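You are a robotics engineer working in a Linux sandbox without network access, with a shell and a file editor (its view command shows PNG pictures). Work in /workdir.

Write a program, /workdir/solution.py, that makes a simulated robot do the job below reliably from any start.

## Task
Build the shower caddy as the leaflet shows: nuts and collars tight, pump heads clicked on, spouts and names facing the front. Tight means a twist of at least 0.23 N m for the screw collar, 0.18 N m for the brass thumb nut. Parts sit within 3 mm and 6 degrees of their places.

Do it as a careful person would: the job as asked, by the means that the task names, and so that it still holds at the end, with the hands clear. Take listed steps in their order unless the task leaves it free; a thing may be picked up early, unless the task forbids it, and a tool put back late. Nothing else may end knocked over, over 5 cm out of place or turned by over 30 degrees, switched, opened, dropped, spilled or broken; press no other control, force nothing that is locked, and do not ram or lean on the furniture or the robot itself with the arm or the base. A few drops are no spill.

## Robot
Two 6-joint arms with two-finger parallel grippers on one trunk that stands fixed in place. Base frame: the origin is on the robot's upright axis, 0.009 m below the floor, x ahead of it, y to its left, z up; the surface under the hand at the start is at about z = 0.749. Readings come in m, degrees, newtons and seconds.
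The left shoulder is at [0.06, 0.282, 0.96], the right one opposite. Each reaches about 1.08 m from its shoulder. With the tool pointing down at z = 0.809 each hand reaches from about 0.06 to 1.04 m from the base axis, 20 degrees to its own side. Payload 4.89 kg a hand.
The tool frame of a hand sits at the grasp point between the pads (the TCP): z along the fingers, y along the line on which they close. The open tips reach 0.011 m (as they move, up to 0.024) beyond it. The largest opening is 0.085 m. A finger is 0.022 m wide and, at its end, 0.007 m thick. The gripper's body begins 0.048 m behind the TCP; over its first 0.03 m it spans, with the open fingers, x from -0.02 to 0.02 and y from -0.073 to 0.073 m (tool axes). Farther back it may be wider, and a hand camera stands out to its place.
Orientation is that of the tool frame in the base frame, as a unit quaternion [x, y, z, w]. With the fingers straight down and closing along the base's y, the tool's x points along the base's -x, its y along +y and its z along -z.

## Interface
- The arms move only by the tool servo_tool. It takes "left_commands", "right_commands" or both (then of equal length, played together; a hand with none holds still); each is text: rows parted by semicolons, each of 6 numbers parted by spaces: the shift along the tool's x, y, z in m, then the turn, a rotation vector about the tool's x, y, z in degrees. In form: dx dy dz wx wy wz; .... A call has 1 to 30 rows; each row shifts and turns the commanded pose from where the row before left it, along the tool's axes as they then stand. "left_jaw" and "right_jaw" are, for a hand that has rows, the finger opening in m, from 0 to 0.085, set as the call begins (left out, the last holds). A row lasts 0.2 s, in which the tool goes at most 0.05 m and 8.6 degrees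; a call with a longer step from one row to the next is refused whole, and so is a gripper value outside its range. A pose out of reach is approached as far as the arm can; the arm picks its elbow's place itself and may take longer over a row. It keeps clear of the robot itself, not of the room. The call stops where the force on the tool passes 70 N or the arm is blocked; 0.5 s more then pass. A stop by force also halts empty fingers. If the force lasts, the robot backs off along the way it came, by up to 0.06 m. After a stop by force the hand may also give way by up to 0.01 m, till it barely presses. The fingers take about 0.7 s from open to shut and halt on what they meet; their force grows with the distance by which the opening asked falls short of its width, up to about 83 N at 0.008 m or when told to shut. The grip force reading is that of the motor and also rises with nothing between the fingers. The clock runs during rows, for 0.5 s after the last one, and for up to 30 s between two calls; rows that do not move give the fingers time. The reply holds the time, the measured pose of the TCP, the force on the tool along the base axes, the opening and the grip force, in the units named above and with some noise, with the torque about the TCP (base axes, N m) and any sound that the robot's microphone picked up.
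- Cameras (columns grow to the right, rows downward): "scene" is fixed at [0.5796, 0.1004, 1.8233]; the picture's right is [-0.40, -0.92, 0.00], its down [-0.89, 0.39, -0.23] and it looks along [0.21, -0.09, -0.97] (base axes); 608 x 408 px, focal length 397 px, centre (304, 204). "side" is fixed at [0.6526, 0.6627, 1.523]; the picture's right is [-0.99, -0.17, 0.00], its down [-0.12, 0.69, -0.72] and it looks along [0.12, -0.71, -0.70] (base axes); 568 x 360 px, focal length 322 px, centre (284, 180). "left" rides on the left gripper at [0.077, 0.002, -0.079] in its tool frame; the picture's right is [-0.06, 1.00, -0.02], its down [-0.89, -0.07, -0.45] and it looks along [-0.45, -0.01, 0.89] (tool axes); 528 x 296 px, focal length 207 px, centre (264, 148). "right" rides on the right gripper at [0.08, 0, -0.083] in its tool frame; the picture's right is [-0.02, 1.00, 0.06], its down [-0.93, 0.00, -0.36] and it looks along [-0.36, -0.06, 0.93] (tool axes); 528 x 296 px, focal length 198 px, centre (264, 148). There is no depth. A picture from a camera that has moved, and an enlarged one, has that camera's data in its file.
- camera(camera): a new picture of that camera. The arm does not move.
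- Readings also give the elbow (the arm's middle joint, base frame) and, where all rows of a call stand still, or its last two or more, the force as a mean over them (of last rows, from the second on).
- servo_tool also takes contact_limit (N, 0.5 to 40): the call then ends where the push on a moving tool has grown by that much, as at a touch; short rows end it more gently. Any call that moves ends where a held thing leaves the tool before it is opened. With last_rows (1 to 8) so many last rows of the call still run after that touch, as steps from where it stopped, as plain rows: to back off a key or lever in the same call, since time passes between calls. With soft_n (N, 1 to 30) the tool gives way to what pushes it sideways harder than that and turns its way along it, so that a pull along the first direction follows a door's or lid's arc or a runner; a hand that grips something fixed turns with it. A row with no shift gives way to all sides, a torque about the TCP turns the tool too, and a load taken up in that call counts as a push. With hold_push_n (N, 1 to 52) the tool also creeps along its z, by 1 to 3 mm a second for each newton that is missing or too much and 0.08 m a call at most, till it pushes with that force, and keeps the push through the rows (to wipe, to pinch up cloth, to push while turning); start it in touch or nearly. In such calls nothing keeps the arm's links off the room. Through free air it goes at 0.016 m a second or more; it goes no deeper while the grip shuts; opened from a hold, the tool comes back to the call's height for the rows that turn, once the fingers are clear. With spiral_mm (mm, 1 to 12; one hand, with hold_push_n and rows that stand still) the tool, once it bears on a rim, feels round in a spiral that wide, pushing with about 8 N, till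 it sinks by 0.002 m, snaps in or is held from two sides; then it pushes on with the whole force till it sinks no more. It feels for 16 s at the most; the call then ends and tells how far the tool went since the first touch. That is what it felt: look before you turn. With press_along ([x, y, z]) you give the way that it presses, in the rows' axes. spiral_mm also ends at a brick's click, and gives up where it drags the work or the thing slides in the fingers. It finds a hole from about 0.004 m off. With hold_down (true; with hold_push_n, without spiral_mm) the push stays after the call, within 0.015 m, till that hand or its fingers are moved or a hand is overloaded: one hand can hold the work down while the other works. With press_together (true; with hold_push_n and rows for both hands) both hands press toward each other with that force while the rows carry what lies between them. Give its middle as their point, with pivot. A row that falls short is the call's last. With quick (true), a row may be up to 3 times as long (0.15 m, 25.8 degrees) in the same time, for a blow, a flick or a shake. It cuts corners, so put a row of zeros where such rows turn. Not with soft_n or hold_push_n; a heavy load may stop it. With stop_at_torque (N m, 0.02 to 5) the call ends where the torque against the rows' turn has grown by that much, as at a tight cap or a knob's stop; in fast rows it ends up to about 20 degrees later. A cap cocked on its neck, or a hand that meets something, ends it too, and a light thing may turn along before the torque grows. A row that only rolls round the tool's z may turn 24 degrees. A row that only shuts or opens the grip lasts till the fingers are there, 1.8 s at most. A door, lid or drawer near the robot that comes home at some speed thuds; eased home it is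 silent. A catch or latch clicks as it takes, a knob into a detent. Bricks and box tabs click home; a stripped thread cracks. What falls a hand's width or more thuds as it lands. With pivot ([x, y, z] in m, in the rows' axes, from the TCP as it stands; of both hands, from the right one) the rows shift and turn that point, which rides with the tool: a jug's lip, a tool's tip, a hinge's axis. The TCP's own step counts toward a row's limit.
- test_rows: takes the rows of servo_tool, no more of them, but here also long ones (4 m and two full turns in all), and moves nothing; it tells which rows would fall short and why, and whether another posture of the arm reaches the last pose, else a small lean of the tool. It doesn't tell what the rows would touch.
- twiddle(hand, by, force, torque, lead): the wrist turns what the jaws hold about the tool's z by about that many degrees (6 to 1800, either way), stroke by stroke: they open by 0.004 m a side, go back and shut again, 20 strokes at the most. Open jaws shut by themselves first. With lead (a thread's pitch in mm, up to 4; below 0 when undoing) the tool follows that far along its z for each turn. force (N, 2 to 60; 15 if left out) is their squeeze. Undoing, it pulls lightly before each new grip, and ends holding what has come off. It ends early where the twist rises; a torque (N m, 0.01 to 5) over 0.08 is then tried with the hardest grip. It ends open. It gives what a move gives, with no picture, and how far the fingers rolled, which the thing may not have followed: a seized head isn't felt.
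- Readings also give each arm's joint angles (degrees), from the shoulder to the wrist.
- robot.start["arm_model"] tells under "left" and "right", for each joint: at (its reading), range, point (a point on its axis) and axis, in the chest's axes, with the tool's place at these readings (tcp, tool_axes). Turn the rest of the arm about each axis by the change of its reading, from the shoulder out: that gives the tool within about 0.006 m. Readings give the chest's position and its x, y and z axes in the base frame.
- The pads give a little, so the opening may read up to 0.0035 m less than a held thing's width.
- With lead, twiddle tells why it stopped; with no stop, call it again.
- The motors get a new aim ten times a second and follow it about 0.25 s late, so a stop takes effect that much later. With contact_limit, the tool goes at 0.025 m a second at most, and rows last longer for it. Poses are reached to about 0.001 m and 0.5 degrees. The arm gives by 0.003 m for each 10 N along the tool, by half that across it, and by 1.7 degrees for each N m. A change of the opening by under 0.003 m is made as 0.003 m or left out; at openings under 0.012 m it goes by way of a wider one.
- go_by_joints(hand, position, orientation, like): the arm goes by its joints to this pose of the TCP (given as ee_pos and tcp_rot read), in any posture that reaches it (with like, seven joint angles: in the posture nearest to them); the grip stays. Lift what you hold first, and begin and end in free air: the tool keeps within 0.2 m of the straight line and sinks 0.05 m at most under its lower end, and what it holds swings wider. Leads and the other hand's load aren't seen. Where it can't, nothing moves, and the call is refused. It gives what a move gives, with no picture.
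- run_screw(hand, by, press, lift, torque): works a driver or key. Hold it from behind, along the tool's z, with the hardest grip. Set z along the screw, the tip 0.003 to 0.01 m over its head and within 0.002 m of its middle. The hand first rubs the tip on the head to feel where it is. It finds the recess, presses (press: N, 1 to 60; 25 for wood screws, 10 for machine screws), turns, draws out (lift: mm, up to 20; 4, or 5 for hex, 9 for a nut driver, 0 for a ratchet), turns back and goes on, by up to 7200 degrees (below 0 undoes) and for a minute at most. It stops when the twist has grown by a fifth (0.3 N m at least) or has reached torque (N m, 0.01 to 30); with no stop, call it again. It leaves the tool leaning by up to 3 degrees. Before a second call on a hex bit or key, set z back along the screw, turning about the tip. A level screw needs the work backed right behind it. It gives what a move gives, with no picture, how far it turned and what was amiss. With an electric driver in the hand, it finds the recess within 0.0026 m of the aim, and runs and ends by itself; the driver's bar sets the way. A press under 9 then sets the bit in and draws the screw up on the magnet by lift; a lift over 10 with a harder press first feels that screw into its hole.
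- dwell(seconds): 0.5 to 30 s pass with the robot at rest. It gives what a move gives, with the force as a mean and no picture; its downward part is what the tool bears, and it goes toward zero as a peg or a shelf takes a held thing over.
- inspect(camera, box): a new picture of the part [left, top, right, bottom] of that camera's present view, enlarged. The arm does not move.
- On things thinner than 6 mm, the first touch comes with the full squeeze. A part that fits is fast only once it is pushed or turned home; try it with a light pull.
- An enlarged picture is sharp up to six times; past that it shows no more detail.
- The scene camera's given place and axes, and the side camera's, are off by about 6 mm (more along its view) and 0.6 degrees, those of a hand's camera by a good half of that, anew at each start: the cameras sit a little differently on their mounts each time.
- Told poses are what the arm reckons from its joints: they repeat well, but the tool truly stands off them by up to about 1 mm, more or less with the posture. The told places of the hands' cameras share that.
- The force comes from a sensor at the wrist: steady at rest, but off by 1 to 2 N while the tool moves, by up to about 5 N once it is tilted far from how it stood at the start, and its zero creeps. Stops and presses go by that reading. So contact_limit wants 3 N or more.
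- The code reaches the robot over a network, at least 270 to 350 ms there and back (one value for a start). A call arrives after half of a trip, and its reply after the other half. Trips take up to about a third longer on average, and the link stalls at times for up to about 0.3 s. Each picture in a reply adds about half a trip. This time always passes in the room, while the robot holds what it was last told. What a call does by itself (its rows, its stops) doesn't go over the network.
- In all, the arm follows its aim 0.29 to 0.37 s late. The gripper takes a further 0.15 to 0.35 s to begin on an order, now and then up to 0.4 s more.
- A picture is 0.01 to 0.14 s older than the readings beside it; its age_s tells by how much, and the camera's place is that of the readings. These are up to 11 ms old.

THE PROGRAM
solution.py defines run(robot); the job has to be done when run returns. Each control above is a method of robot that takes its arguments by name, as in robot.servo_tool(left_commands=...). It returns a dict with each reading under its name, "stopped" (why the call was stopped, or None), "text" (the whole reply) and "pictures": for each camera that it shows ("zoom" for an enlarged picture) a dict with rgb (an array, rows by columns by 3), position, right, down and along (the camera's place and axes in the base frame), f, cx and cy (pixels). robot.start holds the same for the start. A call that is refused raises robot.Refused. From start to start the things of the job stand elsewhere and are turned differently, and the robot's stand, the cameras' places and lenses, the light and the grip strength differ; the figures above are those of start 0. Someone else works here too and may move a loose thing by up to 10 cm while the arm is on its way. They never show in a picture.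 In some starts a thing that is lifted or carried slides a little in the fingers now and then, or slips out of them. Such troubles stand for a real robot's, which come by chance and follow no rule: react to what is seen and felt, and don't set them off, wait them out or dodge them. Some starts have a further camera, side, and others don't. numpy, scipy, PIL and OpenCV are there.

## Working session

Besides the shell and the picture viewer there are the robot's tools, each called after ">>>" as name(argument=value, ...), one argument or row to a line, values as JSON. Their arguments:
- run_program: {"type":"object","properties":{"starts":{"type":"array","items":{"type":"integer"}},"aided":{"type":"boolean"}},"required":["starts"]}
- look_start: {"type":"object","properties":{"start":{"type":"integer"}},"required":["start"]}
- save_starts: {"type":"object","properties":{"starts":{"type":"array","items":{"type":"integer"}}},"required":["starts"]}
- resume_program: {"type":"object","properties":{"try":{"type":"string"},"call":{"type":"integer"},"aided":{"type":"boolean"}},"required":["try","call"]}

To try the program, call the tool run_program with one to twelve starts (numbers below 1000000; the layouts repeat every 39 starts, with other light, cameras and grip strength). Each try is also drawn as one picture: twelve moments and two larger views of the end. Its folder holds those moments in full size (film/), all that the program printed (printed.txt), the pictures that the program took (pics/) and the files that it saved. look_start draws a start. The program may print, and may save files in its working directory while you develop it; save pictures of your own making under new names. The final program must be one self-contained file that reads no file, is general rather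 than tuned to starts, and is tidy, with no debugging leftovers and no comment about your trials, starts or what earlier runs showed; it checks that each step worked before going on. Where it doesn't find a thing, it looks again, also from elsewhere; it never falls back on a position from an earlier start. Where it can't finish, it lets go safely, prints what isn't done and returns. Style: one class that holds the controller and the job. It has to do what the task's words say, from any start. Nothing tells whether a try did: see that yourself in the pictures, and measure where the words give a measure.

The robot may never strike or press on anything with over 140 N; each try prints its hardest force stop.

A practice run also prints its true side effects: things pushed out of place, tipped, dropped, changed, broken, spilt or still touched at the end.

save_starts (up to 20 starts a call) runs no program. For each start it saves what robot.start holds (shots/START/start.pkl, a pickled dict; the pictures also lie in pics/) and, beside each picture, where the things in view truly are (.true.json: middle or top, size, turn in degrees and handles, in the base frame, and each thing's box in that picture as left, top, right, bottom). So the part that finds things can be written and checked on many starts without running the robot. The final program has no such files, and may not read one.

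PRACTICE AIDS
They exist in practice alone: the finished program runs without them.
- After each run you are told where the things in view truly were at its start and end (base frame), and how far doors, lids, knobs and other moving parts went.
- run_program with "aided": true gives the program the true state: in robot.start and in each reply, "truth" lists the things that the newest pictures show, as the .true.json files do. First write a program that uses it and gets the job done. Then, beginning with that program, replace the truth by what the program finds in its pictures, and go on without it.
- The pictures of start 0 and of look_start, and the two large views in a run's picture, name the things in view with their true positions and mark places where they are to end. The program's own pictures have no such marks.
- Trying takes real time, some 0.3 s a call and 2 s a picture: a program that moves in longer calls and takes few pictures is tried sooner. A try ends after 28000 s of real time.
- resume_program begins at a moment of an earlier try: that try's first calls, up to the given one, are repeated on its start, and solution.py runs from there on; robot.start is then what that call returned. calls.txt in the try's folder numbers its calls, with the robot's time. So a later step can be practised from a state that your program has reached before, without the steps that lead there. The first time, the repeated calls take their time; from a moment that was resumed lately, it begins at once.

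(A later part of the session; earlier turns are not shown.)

```bash
cd /workdir && cat src/b_parts.py && cat src/f_move.py | head -250
```

```text
# ---------------------------------------------------------------- the kit, at its nominal size

COLUMNS = (-70, 0, 70)
POSTS = (-126, 126)
ROW, TRAY_ROW, NAME_ROW = 28, -25.1, -58.1

SHAPES = {
    "base": block(142, 66, 0, 6)
    + block(103.35, 21.3, 6, 12, y=TRAY_ROW) + hollow(101.2, 19.15, 6, 12, y=TRAY_ROW)
    + sum((block(27.35, 27.35, 6, 18, x, ROW) + hollow(24.95, 24.95, 6, 18, x, ROW)
           + block(29.2, 5.2, 6, 14, x, NAME_ROW) + hollow(26.9, 2.95, 6, 14, x, NAME_ROW) for x in COLUMNS), [])
    + sum((turned([(6, 7), (106, 7), (106, 3), (130, 3)], x, ROW) for x in POSTS), []),
    "tray": block(100, 18, 0, 18, r=6) + hollow(98, 16, 2, 18, r=4),
    "bottle": turned([(0, 6.6), (2, 8.6), (89.6, 8.6), (93.9, 7.5), (97.1, 4.4), (98.2, 0.1)], a=15.5, b=15.5)
    + turned([(98.2, 12), (121.6, 12), (122.6, 11)]) + bore(8.5, 60, 122.6),
    "plate": block(138, 21, 0, 6) + sum((bore(13.35, 0, 6, x) for x in COLUMNS), [])
    + sum((bore(3.42, 0, 6, x) for x in POSTS), []),
    "nut": turned([(0, 7), (5, 7), (5, 11.7), (6, 12.7), (14, 12.7), (15, 11.7)]) + bore(3.2, 0, 15),
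    "pump": turned([(0, 2.5), (65, 2.5), (77, 7.5), (101.5, 7.5), (101.5, 10), (103.5, 10), (103.5, 11.6),
                    (105.5, 11.6), (105.5, 6.5), (121, 6.5), (123, 5), (123, 3.5), (139, 3.5), (140, 2.5)]),
    "collar": turned([(0, 15), (1, 16), (14.6, 16), (15.6, 15)]) + bore(7.2, 12, 15.6)
    + turned([(0, 13), (12, 13)], sign=-2),
    "head": turned([(0, 10.5), (9, 10.5), (17, 11.6), (19.5, 10.9)]) + block(3.7, 17.5, 13, 17.6, y=-25.7),
    "name": block(26, 2, 0, 28),
    "caddy": block(142, 66, 0, 34) + block(96, 26, 34, 176, y=ROW) + block(139, 13, 34, 130, y=ROW),
    "groove": block(70, 18, -6, 8) + hollow(70, 2.8, 0.01, 8),
    "rack": block(90, 18, 101, 111) + block(5, 18, 8, 101, x=85) + block(5, 18, 8, 101, x=-85)
    + block(90, 28, 0, 8),
}


def grip(point, closing, width, room, cost=0, flip=0):
    """A pinch at a point, along each closing direction, that may reach `room` past it; with flip 180 from below."""
    return Record(point=np.array(point, float), closing=np.atleast_1d(closing), width=width, room=room,
                  cost=cost, flip=flip)


def sideways(point, closing, width, room):
    """The same pinch from either side, for a thing that has fallen over."""
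    return [grip(point, closing, width, room, 40, flip) for flip in (90, -90)]


def kind(colour, sides, grips=(), force=60, entry=0, play=0.55, push=4, stands=(0,), lies=()):
    """sides: in how many turns it looks the same; entry: how far above its seat it meets its guide; play: its
    clearance there; stands: heights at which it may stand at first; lies: turns into which it may fall."""
    return Record(colour=colour, sides=sides, grips=grips, force=force, entry=entry, play=play, push=push,
                  stands=stands, lies=lies)


ROUND = 36
ANY = range(0, 180, 10)
KINDS = {
    "base": kind("light", 1, [grip((0, -1.45, 9.5), 90, 9, 2.7)]
                 + [grip((x, ROW, 95), range(0, 180, 20), 14, 12) for x in POSTS], force=200, entry=40),
    "caddy": kind("light", 1),
    "plate": kind("light", 2, [grip((x, 0, 3.5), 90, 42, 2.8, abs(x) / 6) for x in (0, -35, 35, -70, 70)],
                  entry=24, stands=(12, 0)),
    "tray": kind("light", 2, [grip((x, 0, 16), 90, 36, 3.2, abs(x) / 6) for x in (0, -40, 40)]
                 + [grip((0, 0, 12), 90, 36, 8, 15)],
                 force=28, entry=6, play=0.8),
    "rack": kind("wood", 2),
    "groove": kind("wood", 2),
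    "bottle": kind(None, 4, [grip((0, 0, z), flats, 24, 9, 2 * (z - 113) + cost) for z in (113, 118)
                             for flats, cost in (((0, 90), 0), ((30, 60, 120, 150), 6))]
                   + sideways((0, 0, 70), (0, 90), 48.2, 10),
                   force=45, entry=12, play=0.8, lies=(90 * X,)),
    "pump": kind("light", ROUND, [grip((0, 0, 114), ANY, 13, 7), grip((0, 0, 132), ANY, 7, 7, 25)]
                 + sideways((0, 0, 35), 0, 5, 4) + sideways((0, 0, 84), 0, 15, 6) + sideways((0, 0, 118), 0, 13, 6),
                 entry=104, play=1.5, push=10, stands=(10,), lies=(85 * X,)),
    "name": kind(None, 1, [grip((0, 0, 22), 0, 52, 6), grip((0, 0, 25), 0, 52, 4, 5)]
                 + [grip((x, 0, 22), 90, 4, 7, 25 + abs(x)) for x in (0, -15, 15)]
                 + [hold for z in (5, 14, 23) for hold in sideways((0, 0, z), 0, 52, 1.3)],
                 force=35, entry=8, play=0.8, stands=(6, 0), lies=(90 * X,)),
    "head": kind("dark", 1, [grip((0, 0, 12), range(-30, 31, 10), 24, 8)]
                 + [grip((0, -15.8, 15.5), 90, 54.8, 3.5 + 4 * (not flip), 20, flip=flip) for flip in (0, 180)],
                 entry=4, lies=(180 * Y, 21 * X, 90 * Y, -90 * Y)),
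    "collar": kind("dark", ROUND, [grip((0, 0, 8), ANY, 31.6, 6.5, flip=flip) for flip in (0, 180)],
                   entry=38, lies=(180 * X, 90 * X)),
    "nut": kind("brass", ROUND, [grip((0, 0, 10), ANY, 24.8, 8.3), grip((0, 0, 10), ANY, 24.8, 4, flip=180)],
                entry=12, lies=(180 * X, 90 * X, 46 * X)),
}
HEAD_TOP = kind("dark", ROUND, [grip((0, 0, 19.5), ANY, 0, 0.01)])


def leaflet(colours):
    """The steps in their order. place: where in the base's frame the part is let go; host: what guides it there;
    sink: how far it is then screwed or pressed down."""
    def step(name, place, host, colour=None, sink=0, pitch=0, torque=0):
        return Record(name=name, colour=colour, place=np.array(place, float), host=host, sink=sink, pitch=pitch,
                      torque=torque, done=False)

    return [step("tray", (0, TRAY_ROW, 6), "base"),
            *(step("bottle", (x, ROW, 6), "base", colour) for x, colour in zip(COLUMNS, colours)),
            step("plate", (0, ROW, 106), "base"),
            *(step("nut", (x, ROW, 118), "plate", sink=6, pitch=1, torque=0.18) for x in POSTS),
            *(step("pump", (x, ROW, 25.5), "bottle") for x in COLUMNS),
            *(step("collar", (x, ROW, 127.6), "pump", sink=6, pitch=3, torque=0.23) for x in COLUMNS),
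            *(step("head", (x, ROW, 162), "pump", sink=6.5) for x in COLUMNS),
            *(step("name", (x, NAME_ROW, 6), "base", colour) for x, colour in zip(COLUMNS, colours))]

    # ------------------------------------------------------------ moving

    def play(self, steps, jaw=None, **options):
        """Sends each hand its steps, one for each row. Returns whether a stop that was asked for ended them."""
        count = max(map(len, steps.values()))
        for first in range(0, count, 30):
            call = dict(options)
            for hand, each in steps.items():
                part = np.array([*each, *[STILL] * (count - len(each))][first:first + 30])
                rows = np.c_[part[:, :3, 3] / 1000, turn_between(STILL, part)]
                call[f"{hand}_commands"] = "; ".join(" ".join(f"{value:.6f}" for value in row) for row in rows)
                if jaw is not None:
                    call[f"{hand}_jaw"] = float(np.clip(jaw, 0, 85)) / 1000
            self.note(self.robot.servo_tool(**call))
            stopped = self.reading["stopped"]
            if self.held and "left the tool" in (stopped or ""):
                self.dropped()
            if stopped and not set(options) - {"quick"}:
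                raise RuntimeError(stopped)
            if stopped:
                return True
        return False

    def lead(self, hand, poses, rest=0, **options):
        """Leads a hand through the poses and lets it rest for some rows."""
        return self.play({hand: steps_along([self.tool(hand), *poses]) + [STILL] * rest}, **options)

    def steer(self, hand, goal, **options):
        self.lead(hand, eased(self.tool(hand), goal), **options)

    def feel(self, hand, goal, force=5, step=2.0):
        """Moves slowly to a pose. Returns whether a touch ended the move."""
        return self.lead(hand, straight(self.tool(hand), goal, step), contact_limit=force)

    def jaws(self, hand, opening):
        self.play({hand: [STILL]}, opening)

    def clearance(self, hand, opening, margin):
        """A function that tells how far the hand, with what it holds, could sink from each of some poses."""
        held = self.held if self.held and self.held.hand == hand else None
        chart = widened(relief(self.floor, self.others(held and held.thing)), margin)
        points = np.vstack([skin(finger_shape(opening), 8), HAND_SKIN]
                           + ([apply(held.offset, underside(held.thing.shape))] if held else []))
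        return lambda tools: np.minimum(headroom(chart, apply(tools, points)),
                                        headroom(chart, posture(hand, tools).underside))

    def vantages(self, hand, home, opening):
        """Poses to look from: one beside the home pose, if there is room for that, and the home pose."""
        clearance, shares, choices = self.clearance(hand, opening, 8), np.linspace(0.2, 1, 9), []
        for shift in (60, -60, 40, -40):
            way = moved(home, np.outer(shift * shares, home[:3, 1]))
            rise = max(np.max((4 - clearance(way)) / shares), 0)
            pose = moved(way[-1], rise * Z)
            arm = posture(hand, pose)
            if rise < 50 and arm.span < FULL_SPAN + 6 and abs(arm.spin) < FULL_SPIN + 2:
                choices.append((rise - 0.7 * abs(shift) + 0.01 * arm.span, pose))
        return [pose for _, pose in sorted(choices, key=lambda choice: choice[0])[:1]] + [home]

    def path(self, hand, goal, opening):
        """Poses that take a hand, and what it holds, over all that is in the way and down to the goal."""
        start, clearance = self.tool(hand), self.clearance(hand, opening, 12)

        def room(tools):
            if self.held and self.held.hand == hand:
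                return clearance(tools) - (30 if self.held.thing is self.base else 16)
            return np.minimum(clearance(tools) - 25, tools[:, 2, 3] - self.table - 170)

        way = route(hand, start, goal, room)
        poses = eased(start, way[0])
        for a, b in zip(way, way[1:]):
            poses += straight(a, b, 48, 8.4)
        return poses + eased(way[-1], goal)

    def travel(self, hand, goal, jaw=None):
        """Takes a hand to a pose through free air, after the other hand has made way."""
        for other in HANDS:
            if other != hand and length((self.tool(other) - station(other, *self.PARK))[:3, 3]) > 30:
                self.lead(other, self.path(other, station(other, *self.PARK), self.gap(other)))
        self.lead(hand, self.path(hand, goal, max(jaw or 0, self.gap(hand))), jaw=jaw)

    def lead_both(self, ways, jaw=None, **options):
        return self.play({hand: steps_along([self.tool(hand), *ways[hand]]) for hand in HANDS}, jaw, **options)

    def station_both(self, *place):
        self.lead_both({hand: self.path(hand, station(hand, *place), 85) for hand in HANDS}, 85)

    def let_go(self, hand, rise):
        """Opens the fingers a little and lifts the hand."""
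        self.held = None
        self.jaws(hand, self.gap(hand) + self.RELEASE + 1)
        self.steer(hand, moved(self.tool(hand), rise * Z))

    # ------------------------------------------------------------ planning

    def charts(self, *but, planned=()):
        chart = relief(self.floor, [*self.others(*but), *planned])
        return {margin: widened(chart, margin) for margin in (2, 5, 10, 20)}

    def options(self, thing, pose, charts, slack):
        """For a thing in this pose: the cheapest grasp and its cost, by hand and family."""
        if thing.name not in self.grasps:
            self.grasps[thing.name] = grasps(thing, self.scale)
        best = {}
        for width in {grasp.width for grasp in self.grasps[thing.name]}:
            group = [grasp for grasp in self.grasps[thing.name] if grasp.width == width]
            tools = self.off_table(pose @ np.array([grasp.pose for grasp in group]), width)
            for hand in HANDS:
                costs = strain(hand, tools, width + slack, charts, max(thing.kind.entry + 20, 40))
                for i in np.flatnonzero(np.isfinite(costs) & (abs(tools[:, 2, 1]) < 0.4)):
                    if costs[i] < best.get((hand, group[i].family), [np.inf])[0]:
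                        best[hand, group[i].family] = (costs[i], group[i])
        return best

    def picks(self, thing, *ignored):
        """The ways to take a thing; where there is no other, with the fingers opened less than usual."""
        charts = self.charts(thing, *ignored)
        for thing.slack in (self.APPROACH, self.RELEASE - 2):
            found = self.options(thing, thing.pose, charts, thing.slack)
            if found:
                break
        return found

    def off_table(self, tools, width):
        """Tool poses raised as far as it takes for the pads to clear the table."""
        corners = np.array([(x, side * (width / 2 + 14), tip(width)) for x in (11, -11) for side in (1, -1)])
        lowest = apply(tools, corners)[..., 2].min(-1)
        return moved(tools, np.multiply.outer(np.clip(self.table + 0.8 - lowest, 0, 6), Z))

    def clearings(self, thing, poses, near, planned=()):
        """Each of these poses over the origin, shifted to the nearest point where the table has room for the thing."""
        spots = np.mgrid[600:900:12, -600:601:12, :1].reshape(3, -1).T
        heights = relief(self.floor, [*self.others(thing), *planned]) - self.table
        low, tall, edge = (CELL * ndimage.distance_transform_edt(bare)
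                           for bare in (heights < 1, heights < 60, heights > -1))
        lack = np.maximum(38 - np.min([low, tall - 45, 2.5 * edge], axis=0), 0)
        costs = [length(spots[:, :2] - near) + 30 * lack[cells(spots[:, None] + outline)].max(1)
                 for outline in apply(poses, skin(thing.shape, 16))]
        return list(moved(poses, spots[np.argmin(costs, axis=1)]))

    def stopover(self, thing, picks, places, planned=()):
        """A pose in which a thing can be put down to be taken anew, and the plan that gets it there."""
        poses = [thing.pose @ about(Z, 180)] if self.racked(thing, thing.pose) else []
        for rest in self.resting(thing, True):
            steady = apply(rest, thing.corners)[:, 2].min() < self.table + 1 and not 0.2 < abs(rest[2, 2]) < 0.99
            turns = np.arange(0, 360 / (thing.kind.sides if abs(rest[2, 2]) > 0.99 else 1), 30)
            for y in (0, thing.pose[1, 3]) if steady else ():
                poses += self.clearings(thing, about(Z, turns) @ rest, (700, y), planned)
        charts = self.charts(thing, planned=planned)
        stops = [(pose, self.options(thing, pose, charts, self.APPROACH)) for pose in poses]
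        for _ in range(3):
            legs = [(pose, pair(picks, there), pair(there, places)) for pose, there in stops]
            ways = [(first.cost + second.cost - 40 * self.racked(thing, pose) - 50 * pose[2, 2], pose, first)
                    for pose, first, second in legs if first and second]
            if ways:
                return min(ways, key=lambda way: way[0])[1:]
            places = {key: way for _, there in stops if pair(there, places) for key, way in there.items()}
        raise RuntimeError(f"no hand can bring the {thing.name} to its seat")

    # ------------------------------------------------------------ taking and placing

    def hover(self, hand, home, opening, thing, reach):
        """Brings the open hand to a pose over a thing and measures the thing on arriving."""
        poses = self.vantages(hand, reachable(hand, home), opening)
        self.travel(hand, poses[0], opening)
        self.fit(self.look_from(hand, poses, self.visible(thing), reach + 3), thing, reach)

    def reach_for(self, thing, plan):
        home = moved(thing.pose @ plan.pick.pose, np.clip(thing.radius, 40, 135) * Z)
        self.hover(plan.hand, home, plan.pick.width + thing.slack, thing, 14)

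    def take(self, thing, plan):
        """Grips the thing that the hand hovers over."""
        hand, width = plan.hand, plan.pick.width
        goal = self.off_table(thing.pose @ plan.pick.pose, width)
        above = moved(goal, (self.tool(hand)[2, 3] - goal[2, 3]) * Z)
        self.lead(hand, straight(self.tool(hand), reachable(hand, above))
                  + eased(reachable(hand, above), moved(goal, 20 * Z)))
        if self.feel(hand, goal, 6, 4) and self.tool(hand)[2, 3] > goal[2, 3] + 2.5:
            self.missed(thing, "the fingers met something beside it")
        asked = width - np.clip(thing.kind.force / self.strength + 0.5, 4, 12)
        self.jaws(hand, asked)
        if not -4.5 < self.gap(hand) - width < 2.5 or self.gap(hand) < 1.5:
            self.missed(thing, "it is not between the fingers")
        self.strength = self.reading[f"{hand}_gripper_force"] / np.clip(self.gap(hand) - asked, 3, 8)
        offset = inverse(self.tool(hand)) @ thing.pose
        nominal = inverse(plan.pick.pose)
        offset = moved(inverse(plan.place.pose), apply(offset - nominal, plan.pick.point) * (1, 0, 1))
        self.held = Record(thing=thing, hand=hand, offset=offset, point=plan.place.point, width=width,
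                           origin=self.tool(hand) @ offset)

    def missed(self, thing, reason):
        if thing.astray:
            self.lose(thing, thing.pose)
        raise RuntimeError(f"the {thing.name} was not gripped: {reason}")

    def carry(self, pose):
        self.travel(self.held.hand, pose @ inverse(self.held.offset))
        self.held.thing.pose = self.in_hand()

    def in_hand(self):
        return self.tool(self.held.hand) @ self.held.offset

    def dropped(self):
        thing = self.held.thing
        self.lose(thing, self.in_hand())
        self.held = None
        raise RuntimeError(f"the {thing.name} has slipped out of the fingers")

    def check_grip(self, view):
        """Measures how the held thing sits in the fingers."""
        held, thing, tool = self.held, self.held.thing, self.tool(self.held.hand)
        give = min(self.gap(held.hand) / held.width, 1) if thing.name == "bottle" else 1
        squash = tool @ np.diag([1, give, 1, 1]) @ inverse(tool)
        pose, closing = squash @ self.in_hand(), tool[:3, 1]
        axes = np.array([np.cross(closing, pose[:3, 2]), closing, pose[:3, 2]]).T
        pivot = apply(pose, held.point)
        clear, found = refine([view], thing, pose, (0.7, 0.4, 0.3, 0.2, 0.7, 1), axes, pivot)
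        if clear < 0.7:
            swung = moved(pose, turn=np.outer(np.arange(-12, 13, 2), closing), pivot=pivot)
            _, guess = sweep(view, thing, swung, 8, axes[:, 0], view.blockers)
            slid = refine([view], thing, guess, (1, 1, 1, 0.3, 2, 3), axes, pivot)
            clear, found = slid if slid[0] > max(clear + 0.08, 0.5) else (clear, found)
        if clear > 0.3:
            held.offset = inverse(squash @ tool) @ found
        elif self.gap(held.hand) < held.width - 3.5:
            self.dropped()

    def put_down(self, pose):
        """Stands the held thing on the table, or back in its rack."""
        hand, thing = self.held.hand, self.held.thing
        entry = thing.kind.entry * self.scale if pose[2, 3] > self.table + 3 and pose[2, 2] > 0.9 else 0
        self.carry(moved(pose, (entry + 10) * Z))
        view = self.close_up(hand, apply(self.in_hand(), thing.corners), 15)
        self.check_grip(view)
        if self.racked(thing, pose):
            _, pose = refine([view], self.new_thing("groove"), pose, (0.01, 1.5, 0.01, 0.01, 0.01, 1), pose[:3, :3],
                             others=[(thing.shape, self.in_hand())])
            if not self.seek(pose):
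                return self.put_down(*self.clearings(thing, frame([self.table * Z], heading(pose) * Z), pose[:2, 3]))
        else:
            self.steer(hand, moved(pose, (entry + 4) * Z) @ inverse(self.held.offset))
            self.feel(hand, moved(pose, -Z) @ inverse(self.held.offset), 3)
        thing.pose, thing.astray = pose, pose[2, 2] < 0.99
        self.let_go(hand, 40)

    def line_up(self, step):
        """Carries the held thing over its seat and measures both there."""
        hand, thing, host = self.held.hand, self.held.thing, self.host(step)
        entry = thing.kind.entry * self.scale
```

```bash
cd /workdir && sed -n 250,470p src/f_move.py
```

```text
        entry = thing.kind.entry * self.scale
        above = moved(self.seat(step), (entry + 10) * Z)
        poses = self.vantages(hand, above @ inverse(self.held.offset), self.gap(hand))
        self.travel(hand, poses[0])
        mouth = apply(moved(above, -32 * Z), thing.corners * (1, 1, 0))
        views = self.look_from(hand, poses, np.vstack([mouth, apply(above, thing.corners)]), 14)
        self.check_grip(views[0])
        for view in views:
            view.blockers.append((thing.shape, view.tool @ self.held.offset))
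        if within(views[0], project(views[0], mouth)).any():
            self.fit(views, host, 6)

    def lower(self, hand, goal, kind):
        """Lowers the held thing until it is borne, not just rubbed. Returns whether it is in its seat then."""
        target, push = moved(goal, -Z), kind.push
        for _ in range(5):
            before = self.tool(hand)[2, 3]
            self.feel(hand, target, push, 2 if kind.entry < 50 else 4)
            above = self.tool(hand)[2, 3] - goal[2, 3]
            if above < min(1.3 + kind.entry / 2, 5):
                return True
            if push > kind.push and before - self.tool(hand)[2, 3] < 1.5:
                break
            target, push = moved(self.tool(hand), -(above + 1) * Z), kind.push + 4
        return False

    def seek(self, seat):
        """Lowers the held thing into a seat. Where it catches, it is lifted and tried at the likeliest spot left.

        A spot is two shifts and the shift of the thing's ends by a turn, each in units of its play.
        """
        hand, thing, kind = self.held.hand, self.held.thing, self.held.thing.kind
        goal, turns = seat @ inverse(self.held.offset), 2.4 * (kind.sides < ROUND and thing.name != "head")
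        units = kind.play * np.array([1, 1, np.degrees(1 / thing.corners[:, 0].max())])
        spots = np.moveaxis(np.mgrid[-4:4.1:0.4, -4:4.1:0.4, -turns:turns + 0.1:0.4], 0, -1)
        chance = np.exp(-0.5 * length(spots / (1.5, 1.5, 0.5 if thing.name == "name" else 1)) ** 2)
        self.steer(hand, moved(goal, (kind.entry * self.scale + 3) * Z))
        aim, thing.pose = goal, seat
        for _ in range(10):
            if self.lower(hand, aim, kind):
                return True
            dx, dy, dz = (self.in_hand() - seat)[:3, 3]
            tried = (dx, dy, turn_between(goal, self.tool(hand))[2] * (turns > 0)) / units
            chance *= 1 - 0.9 * np.exp(-length(spots - tried) ** 4)
            dx, dy, turn = units * spots.reshape(-1, 3)[ndimage.gaussian_filter(chance, 1.3).argmax()]
            aim = moved(goal, (dx, dy, 0), turn * Z, seat[:3, 3])
            self.lead(hand, [moved(self.tool(hand), 2 * Z), moved(aim, (dz + 2) * Z)])
        return False

    def insert(self, step):
        """Sets the held thing into its seat, lets go and looks whether it is there."""
        hand, thing = self.held.hand, self.held.thing
        for _ in range(3):
            self.line_up(step)
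            if self.seek(self.seat(step)):
                break
        else:
            raise RuntimeError(f"the {thing.name} does not go in")
        thing.pose, thing.seat, thing.astray = self.seat(step), step, False
        if thing.name == "head" and self.press(hand):
            self.fasten(thing)
        self.let_go(hand, 40)
        self.confirm(hand, thing)

    def host(self, step):
        """The thing that guides a step's part into its seat."""
        place = apply(self.base.pose, self.scale * step.place)
        return min((thing for thing in self.known(step.host) if thing.seat or thing is self.base),
                   key=lambda thing: length(thing.pose[:2, 3] - place[:2]))

    def seat(self, step):
        """The pose in which a step's part is let go."""
        pose, host = self.base.pose @ frame(self.scale * step.place), self.host(step)
        if host is not self.base:
            pose[:3, 3] = apply(host.pose, self.scale * (step.place - host.seat.place))
        return pose

    def confirm(self, hand, thing):
        """Checks by sight that a thing sits where it is meant to; if not, it counts as loose again."""
        meant, step = thing.pose, thing.seat
        try:
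            view = self.locate(hand, thing, 5)
            if thing.name == "name":
                thing.pose = self.lettered(view, thing)
            off = apply(thing.pose, thing.middle) - apply(meant, thing.middle)
            turn = turn_between(meant, thing.pose) * (1, 1, thing.kind.sides < ROUND)
            if length(off * (1, 1, 0.6)) > 3 or length(turn) > 4.5:
                raise RuntimeError(f"the {thing.name} sits askew")
        except RuntimeError:
            thing.seat, thing.astray = (step, False) if thing.fast else (None, True)
            raise

    # ------------------------------------------------------------ screwing and pressing

    def fast_pose(self, thing):
        """Where a seated thing is once it is screwed or pressed home."""
        return moved(self.seat(thing.seat), -thing.seat.sink * self.scale * Z)

    def fasten(self, thing):
        thing.pose, thing.fast = self.fast_pose(thing), True

    def stroke_plan(self, thing):
        """The hand, and the tool poses 10 degrees apart, of the handiest clockwise stroke round a thing."""
        charts, turns, choices = self.charts(thing), about(Z, -10 * np.arange(72)), []
        for grasp in self.grasps[thing.name]:
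            for hand in HANDS if grasp.closing == 0 and grasp.hold is thing.kind.grips[0] else ():
                tools = turns @ grasp.pose
                placed = self.fast_pose(thing) @ tools
                costs = strain(hand, placed, grasp.width + self.RELEASE, charts, 30)
                runs, count = ndimage.label(np.isfinite(costs))
                choices += [(np.mean(costs[runs == run]) + grasp.cost + 900 / np.sum(runs == run), hand, grasp,
                             tools[runs == run][:31]) for run in range(1, count + 1) if np.sum(runs == run) > 3]
        if not choices:
            raise RuntimeError(f"no hand can turn the {thing.name}")
        return min(choices, key=lambda choice: choice[0])[1:]

    def swing(self, hand, axis, angle, pace, sink=0.0):
        """Poses that take a hand clockwise round an upright axis."""
        shares = np.linspace(0, 1, int(abs(angle) / pace) + 2)[:, None]
        return list(moved(self.tool(hand), -sink * shares * Z, -angle * shares * Z, axis)[1:])

    def tighten(self, hand, axis, jaw, torque, angle):
        """Grips anew and turns bit by bit, by the angle at most. Returns whether the twist has passed the torque."""
        self.play({hand: [STILL] * 3}, self.gap(hand) + self.RELEASE)
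        slack, twists = self.twist(hand), [0.0]
        self.jaws(hand, jaw)
        for count in range(int(angle / 3)):
            self.lead(hand, self.swing(hand, axis, 3, 2))
            twists.append(self.twist(hand) - slack)
            if min(twists[-2:]) > torque + 0.07 or (twists[-1] > torque + 0.22 and twists[-2] > 0.1):
                return True
            if count > 3 and max(twists) < 0.05:
                break
        return False

    def screw(self, thing):
        """Runs a nut or collar down its thread stroke by stroke and tightens it."""
        step = thing.seat
        hand, grasp, arc = self.stroke_plan(thing)
        opening, span, pitch = grasp.width + self.RELEASE, 10 * (len(arc) - 1), step.pitch / 360
        facing = heading(self.base.pose) * Z
        self.hover(hand, frame(thing.pose[:3, 3] + 30 * Z, facing) @ arc[0], opening, thing, 5)
        axis = thing.pose[:3, 3]
        first, depth = frame(axis, facing) @ arc[0], axis[2] - self.fast_pose(thing)[2, 3]

        def swung():
            return (heading(first @ inverse(self.tool(hand))) + 20) % 360 - 20

        sunk, squeeze, firmness, tight = 0.0, np.clip(25 / self.strength, 3.5, 8), 26, False
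        self.steer(hand, moved(first, 12 * Z))
        self.feel(hand, first, 8, 4)
        for _ in range(int(1.7 * step.sink / pitch / span) + 3):
            stroke = moved(np.array(self.swing(hand, axis, span, 8.4 if grasp.tilt else 23, pitch * span)), -Z)
            snug = self.lead(hand, [self.tool(hand)] * 2 + list(stroke), jaw=grasp.width - squeeze,
                             stop_at_torque=0.12 + 0.006 * abs(grasp.tilt))
            squeeze = np.clip(squeeze * firmness / max(self.reading[f"{hand}_gripper_force"], 10), 3, 9)
            if snug and span - swung() > 30:
                before = swung()
                tight = self.tighten(hand, axis, grasp.width - squeeze, step.torque, min(span - before, 45))
                firmness *= 1.3 if swung() - before > 25 else 1
            if tight or firmness > 60:
                break
            sunk = min(sunk + pitch * swung(), depth)
            back = [self.tool(hand)] * 2 + self.swing(hand, axis, -swung(), 14 if grasp.tilt else 25)
            self.lead(hand, back + [moved(first, -sunk * Z)], jaw=opening, quick=True)
        self.let_go(hand, 30)
        thing.pose = moved(thing.pose, -(depth if tight else sunk) * Z)
        self.locate(hand, thing, 5)
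        self.follow_caddy(hand, axis)
        if not tight or thing.pose[2, 3] > self.fast_pose(thing)[2, 3] + 2.8:
            raise RuntimeError(f"the {thing.name} does not get tight")
        self.fasten(thing)

    def follow_caddy(self, hand, pivot):
        """Looks from higher up whether the caddy has turned along."""
        landmark = self.landmark()
        above = frame(apply(landmark.pose, landmark.middle) * (1, 1, 0) + (0, 0, self.table + 260))
        self.travel(hand, reachable(hand, above @ about(Y, -10) @ DOWN))
        self.find_caddy([self.close_up(hand, self.visible(landmark), 40)], pivot)

    def press(self, hand):
        """Presses straight down until something snaps, then eases off. Returns whether it snapped."""
        start, rest, snapped = self.tool(hand), self.force(hand)[2], False
        for _ in range(14):
            load, drift = self.force(hand)[2] - rest, (self.tool(hand) - start)[:3, 3]
            if snapped or load > 57 or drift[2] < -20:
                break
            shift = -drift * (1, 1, 0) - np.clip(0.3 * (60 - load), 3.5, 9) * Z
            self.lead(hand, straight(self.tool(hand), moved(self.tool(hand), shift), 4))
            snapped = "snap" in self.reading["text"]
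        for _ in range(6):
            load = self.force(hand)[2] - rest
            if load > 4:
                self.lead(hand, straight(self.tool(hand), moved(self.tool(hand), 0.42 * load * Z), 8))
        return snapped

    def click_on(self, thing):
        """Presses a head that stands on its stem down with the shut fingertips."""
        top = Record(name="head top", kind=HEAD_TOP, shape=thing.shape)
        choices = self.options(top, moved(thing.pose, -20 * Z), self.charts(thing, *self.known("pump")), 0)
        plan = pair(choices, choices)
        if not plan:
            raise RuntimeError("no hand can press the head")
        self.hover(plan.hand, moved(thing.pose @ plan.pick.pose, 25 * Z), 0, thing, 5)
        self.steer(plan.hand, moved(thing.pose @ plan.pick.pose, 6 * Z))
        self.feel(plan.hand, moved(thing.pose @ plan.pick.pose, -6 * Z), 4)
        snapped = self.press(plan.hand)
        self.steer(plan.hand, moved(self.tool(plan.hand), 30 * Z))
        if not snapped:
            raise RuntimeError("the head does not click on")
        self.fasten(thing)
        self.confirm(plan.hand, thing)
```

```bash
cd /workdir && sed -n 1,260p src/e_look.py
```

```text
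# ---------------------------------------------------------------- the job

class CaddyBuilder:
    """Finds the kit, brings the base within reach and puts the parts on in the leaflet's order."""

    APPROACH, RELEASE = 14, 8
    TRIES = 6
    COLOURS = ("green", "orange", "pink")
    MOVABLE = ("tray", "bottle", "nut", "collar", "head")
    PARK = ((420, 600, 1100), 0, 0)
    LOOKOUTS = (((660, 170, 1080), 0, -8), ((780, 480, 1050), -50, -5), ((520, 520, 1100), -15, 0))

    def __init__(self, robot):
        self.robot = robot
        self.reading, self.tools = None, {}
        self.note(robot.start)
        self.lens = {camera: robot.start["pictures"][camera] for camera in ("scene", *HANDS)}
        self.mount = {hand: inverse(self.tool(hand)) @ camera_pose(self.lens[hand]) for hand in HANDS}
        self.fix = {camera: np.eye(4) for camera in self.lens}
        self.cast = {}
        self.wood = np.array([0.9, 0.06])
        self.scale = 1.0
        self.table = 740.0
        self.floor = np.full(MAP_SIZE, self.table, np.float32)
        self.things = []
        self.base = None
        self.held = None
        self.lost = []
        self.strength = 7.0
        self.grasps = {}
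        self.steps = leaflet(self.COLOURS)

    # ------------------------------------------------------------ readings and pictures

    def note(self, reply):
        self.reading = reply
        for hand in HANDS:
            turn = np.degrees(Rotation.from_quat(reply[f"{hand}_tcp_rot"]).as_rotvec())
            self.tools[hand] = frame(1000 * np.array(reply[f"{hand}_ee_pos"]), turn)

    def tool(self, hand):
        return self.tools[hand]

    def gap(self, hand):
        return 1000 * self.reading[f"{hand}_finger_gap"]

    def force(self, hand):
        return np.array(self.reading[f"{hand}_contact_force"])

    def twist(self, hand):
        return self.reading[f"{hand}_wrist_torque"][2]

    def enlarge(self, camera, box):
        return self.robot.inspect(camera=camera, box=[int(edge) for edge in box])["pictures"]["zoom"]

    def develop(self, camera, picture):
        """Makes a view with the camera's true place, the fingers before it and tones relative to the table."""
        view = new_view(camera, picture)
        view.pose = view.told @ self.fix[camera]
        if camera in HANDS:
            view.tool = view.told @ inverse(self.mount[camera])
            view.blockers = [(finger_shape(self.gap(camera)), view.tool)]
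        if camera not in self.cast:
            pixels = project(view, np.mgrid[680:1050:8, -450:450:8, :1].reshape(3, -1).T + self.table * Z)
            tones = sample(view.tone, pixels[within(view, pixels)])
            self.cast[camera] = np.median(tones[tones[:, 0] < np.percentile(tones[:, 0], 30) + 0.08], axis=0)
            tones = (tones - self.cast[camera])[:, :2]
            for spread in (0.36, 0.2, 0.1) if camera == "scene" else ():
                self.wood = np.median([self.wood, *tones[length((tones - self.wood) * (1, 3)) < spread]], axis=0)
        view.tone, view.wood = view.tone - self.cast[camera], self.wood
        table = length(view.tone[::3, ::3, :2]) < 0.06
        if table.mean() > 0.03:
            view.tone[..., 2] -= np.median(view.tone[::3, ::3, 2][table])
        return view

    def overview(self, camera):
        """All that a camera sees, twice enlarged."""
        high, wide = np.array(self.lens[camera]["rgb"].shape[:2]) // 2
        tiles = [[self.enlarge(camera, (x, y, x + wide, y + high)) for x in (0, wide)] for y in (0, high)]
        whole = np.vstack([np.hstack([tile["rgb"] for tile in row]) for row in tiles])
        return camera, dict(tiles[0][0], rgb=whole)

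    def close_up(self, hand, points, margin):
        """A hand camera's picture, enlarged as far as it still shows the points with a margin."""
        lens = self.lens[hand]
        local = apply(inverse(self.tool(hand) @ self.mount[hand] @ self.fix[hand]), points)
        depth = np.maximum(local[:, 2:], 40)
        size = np.array(lens["rgb"].shape[1::-1])
        low = np.maximum((lens["f"] * (local[:, :2] - margin) / depth).min(0) + size / 2, 0)
        high = np.minimum((lens["f"] * (local[:, :2] + margin) / depth).max(0) + size / 2, size)
        half = np.floor(size / 2 * np.clip(((high - low) / size).max(), 1 / 6, 1))
        middle = np.clip(np.round((low + high) / 2), half, size - half)
        view = self.develop(hand, self.enlarge(hand, (*(middle - half), *(middle + half))))
        self.tools[hand] = view.tool
        return view

    def survey(self):
        """Overviews by both hands from the lookouts, after one by the scene camera with the arms clear."""
        pictures = []
        for lookout in self.LOOKOUTS:
            self.station_both(*lookout)
            pictures += [self.overview(hand) for hand in HANDS]
        self.station_both(*self.PARK)
        return [self.develop(*picture) for picture in [self.overview("scene"), *pictures]]

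    # ------------------------------------------------------------ finding things

    def new_thing(self, name, colour=None):
        shape = np.array(SHAPES[name], float) * np.r_[[self.scale] * 8, 1]
        corners = np.vstack(hulls(shape))
        middle = (corners.min(0) + corners.max(0)) / 2 * (1, 1, 0.1 if name == "base" else 1)
        return Record(name=name, kind=KINDS[name], colour=colour or KINDS[name].colour, shape=shape,
                      hulls=hulls(shape), corners=corners, middle=middle, pose=None, seat=None, fast=False,
                      checked=False, astray=False, slack=self.APPROACH,
                      radius=length((corners - middle) * (1, 1, 0.3)).max())

    def resting(self, thing, astray=False):
        """The ways in which a thing may rest on the table, with its middle over the origin."""
        poses = [frame((self.table + level * self.scale) * Z) for level in thing.kind.stands[:1 + astray]]
        for turn in thing.kind.lies if astray else ():
            lowest = apply(frame(turn=turn), thing.corners)[:, 2].min()
            poses.append(frame((self.table - lowest) * Z, turn))
        return [moved(pose, -apply(pose, thing.middle) * (1, 1, 0)) for pose in poses]

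    def others(self, *but):
        return [thing for thing in self.things if not any(thing is other for other in but)]

    def explained(self, view, colour):
        """The pixels of the fingers and of the known things of a colour."""
        known = [outline for thing in self.things if thing.colour == colour
                 for outline in silhouette(view, thing, thing.pose)]
        known += [project(view, apply(place, hull)) for shape, place in view.blockers for hull in hulls(shape)]
        return fill(np.zeros(view.size[::-1], np.uint8), known, 1)

    def unexplained(self, view, colour):
        """A view without the edges, and the patches of a colour, that known things or the leaflet account for."""
        known = np.zeros_like(view.grain)
        for thing in self.things:
            found = seen_edges(view, thing.shape, thing.pose, self.screens(thing, thing.pose, 30), 2)
            pixels, normals = edge_pixels(view, found, thing.pose)
            np.add.at(known, tuple(np.round(pixels).astype(int).T[::-1]), doubled(normals))
        known = cv2.GaussianBlur(known, (0, 0), 1.5)
        alike = np.minimum(30 * length(known), 1) * np.clip(7 * (unit(view.grain) * unit(known)).sum(-1) - 5.5, 0, 1)
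        square = np.float32(view.centre + [(0, 0), (99, 0), (99, 99), (0, 99)])
        ground = np.float32(ground_plan(np.array([sight(view, pixel, self.table * Z) for pixel in square])))
        top = cv2.warpPerspective(np.uint8(self.table_top()), cv2.getPerspectiveTransform(ground, square), view.size)
        rest = shade(view, colour) & top & (1 - self.explained(view, colour))
        view = heeding(view, (1 - alike) * (0.4 + 0.6 * top if colour == "light" else 1))
        view.masks = {**view.masks, colour: rest} if colour == "light" else view.masks
        return view

    def table_top(self):
        return abs(self.floor - self.table - 24) < 25

    def blobs(self, view, thing):
        """The middle pixel and the half extent of each patch of the thing's colour that nothing known explains."""
        explained = cv2.dilate(self.explained(view, thing.colour), np.ones((7, 7)))
        mask = cv2.morphologyEx(shade(view, thing.colour) & (1 - explained), cv2.MORPH_OPEN, np.ones((3, 3)))
        _, _, stats, middles = cv2.connectedComponentsWithStats(mask)
        top, least = self.table_top(), max(0.15 * np.prod(np.sort(np.ptp(thing.corners, axis=0))[:2]), 40)
        for (_, _, wide, high, area), pixel in zip(stats[1:], middles[1:]):
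            point = sight(view, pixel, (self.table + thing.middle[2]) * Z)
            size = pixel_size(view, point)
            if 500 < point[0] < 1170 and top[cells(point)] and least < area * size ** 2 < 40 * thing.radius ** 2 + 9000:
                yield pixel, max(max(wide, high) * size, thing.astray * np.ptp(thing.corners, axis=0).max()) / 2

    def match(self, view, thing, rest, pixel, reach):
        """The best score and pose of a thing that rests so near a pixel, whichever way it is turned."""
        middle = sight(view, pixel, apply(rest, thing.middle))
        sides = thing.kind.sides * (2 if thing.name == "name" else 1) if rest[2, 2] > 0.9 else 1
        poses = frame(middle * (1, 1, 0)) @ about(Z, np.arange(0, 360 / sides, 10 if sides > 2 else 6)) @ rest
        return sweep(view, thing, poses, np.clip(reach, 15, 200))

    def settle(self, views, thing, pose, reach=6, swing=4, depth=0.25, others=()):
        """Searches one or two views near a pose, then fits the thing to all views. Returns support and pose."""
        turns = [0] if thing.kind.sides == ROUND and abs(pose[2, 2]) > 0.9 else np.linspace(-swing, swing, 3 + swing)
        poses = moved(pose, turn=np.outer(turns, Z), pivot=apply(pose, thing.middle))
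        starts = [sweep(view, thing, poses, reach, others=[*view.blockers, *others])[1] for view in views[:2]]
        tilt = 3 if thing.astray or thing.name == "pump" and not thing.seat else 0.1
        return max((refine(views, thing, start, (3, 3, depth, tilt, tilt, 3), others=others)
                    for start in starts + [pose] * (len(views) == 2)), key=lambda fit: fit[0])

    def lift(self, view, views, thing, pose):
        """Slides a pose along a view's line of sight, and tips it, until all views show the thing best."""
        middle = apply(pose, thing.middle)
        ray = view.pose[:3, 3] - middle
        hinge = unit(np.cross(ray, pose[:3, np.ptp(thing.corners, axis=0).argmax()]))
        tips, heights = np.mgrid[-27:28:3, -3:130 * self.scale:1.5].reshape(2, -1)
        guesses = moved(pose, np.outer(heights, ray / ray[2]), np.outer(tips, hinge), middle)
        borne = self.borne(thing, guesses)
        scores = sum(support(each, seen_edges(each, thing.shape, pose, each.blockers, 6), guesses[borne])
                     for each in views if borne.any()) / len(views) - abs(tips[borne]) / 600
        return guesses[borne][scores.argmax()] if borne.any() else pose

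    def borne(self, thing, poses):
        """Whether a thing in each of these poses has something under it and is not sunk in the table."""
        corners, chart = apply(poses, thing.corners), relief(np.minimum(self.floor, self.table + 12), self.things)
        return (headroom(widened(chart, 10), corners) < 10) & (corners[..., 2].min(-1) > self.table - 5)

    def sightings(self, view, views, things, hints):
        """Rated poses for those patches in a view, or places near the hints, that look most like one of the things."""
        hints = [(project(view, point), reach) for point, reach in hints]
        guesses = [(*self.match(view, thing, rest, pixel, reach), thing) for thing in things
                   for pixel, reach in [*hints, *self.blobs(view, thing)] for rest in self.resting(thing, thing.astray)]
        guesses += [(0.9, lost.pose, thing) for thing in things for lost in self.lost if lost.name == thing.name]
        for score, pose, thing in sorted(guesses, key=lambda guess: -guess[0])[:7 * len(things)]:
            _, pose = self.settle([view], thing, pose)
            sigmas = (3, 3, 0.3, 0.1, 0.1, 3)
            if thing.astray:
                sigmas = (3, 3, 3, 6, 6, 4)
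                _, pose = refine(views, thing, self.lift(view, views, thing, pose), sigmas)
            clear, pose = refine(views, thing, pose, sigmas, others=self.screens(thing, pose))
            seen, whole = (len(seen_edges(view, thing.shape, pose, each)) for each in (self.screens(thing, pose), ()))
            if seen > 0.25 * whole and (not thing.astray or self.borne(thing, pose)):
                yield Record(rating=clear + 0.3 * score, clear=clear, name=thing.name, pose=pose)

    def plausible(self, views, thing, pose, share=0.3):
        """Whether the place is vacant and has the thing's colour."""
        return max(coverage(view, thing, pose) for view in views) > share and not self.taken(thing, pose)

    def spot(self, views, wanted):
        """Looks for the wanted things, all of one colour, and adds those that it finds to the known ones."""
        astray, fits, examined = wanted[0].astray, [], []
        searched = [self.unexplained(view, wanted[0].colour) for view in views] if astray else views
        hints = [(lost.spot, 100) for lost in self.lost] + [(self.base.pose[:3, 3], 170)] if astray else []
        for view in searched:
            fits += self.sightings(view, searched, list({thing.name: thing for thing in wanted}.values()), hints)
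            for fit in sorted(fits, key=lambda fit: -fit.rating):
                thing = next((thing for thing in wanted if thing.name == fit.name), None)
                least = (0.35 - 0.1 * astray) if view is searched[-1] else 0.52
                if not thing or fit.clear < least or not self.plausible(views, thing, fit.pose):
                    continue
                if astray:
                    middle = apply(fit.pose, thing.middle)
                    if len(examined) > 4 or any(length(middle - other) < 12 for other in examined):
                        continue
                    examined.append(middle)
                    thing, fit = self.examine(thing, fit.pose, wanted)
                if thing:
                    thing.pose = fit.pose
                    self.things.append(thing)
                    wanted = [other for other in wanted if other is not thing]
            if not wanted:
                return

    def screens(self, thing, pose, near=170):
        """The shapes and poses of what stands near enough to hide the thing."""
        slot = [(np.array(block(60, 18, 0, 8 * self.scale) + hollow(60, 2.6, 1, 8)), pose)]
        around = [(other.shape, other.pose) for other in self.others(thing, self.held and self.held.thing)
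                  if length((other.pose - pose)[:2, 3]) < near + other.radius]
        return around + slot * self.racked(thing, pose)

    def racked(self, thing, pose):
        """Whether this is a name plate that stands in its wooden rack."""
        return bool(thing.name == "name" and not thing.seat and pose[2, 2] > 0.9 and 3 < pose[2, 3] - self.table < 9)

    def fit(self, views, thing, reach):
        """Measures a thing that should be within reach of where it is thought to be."""
```

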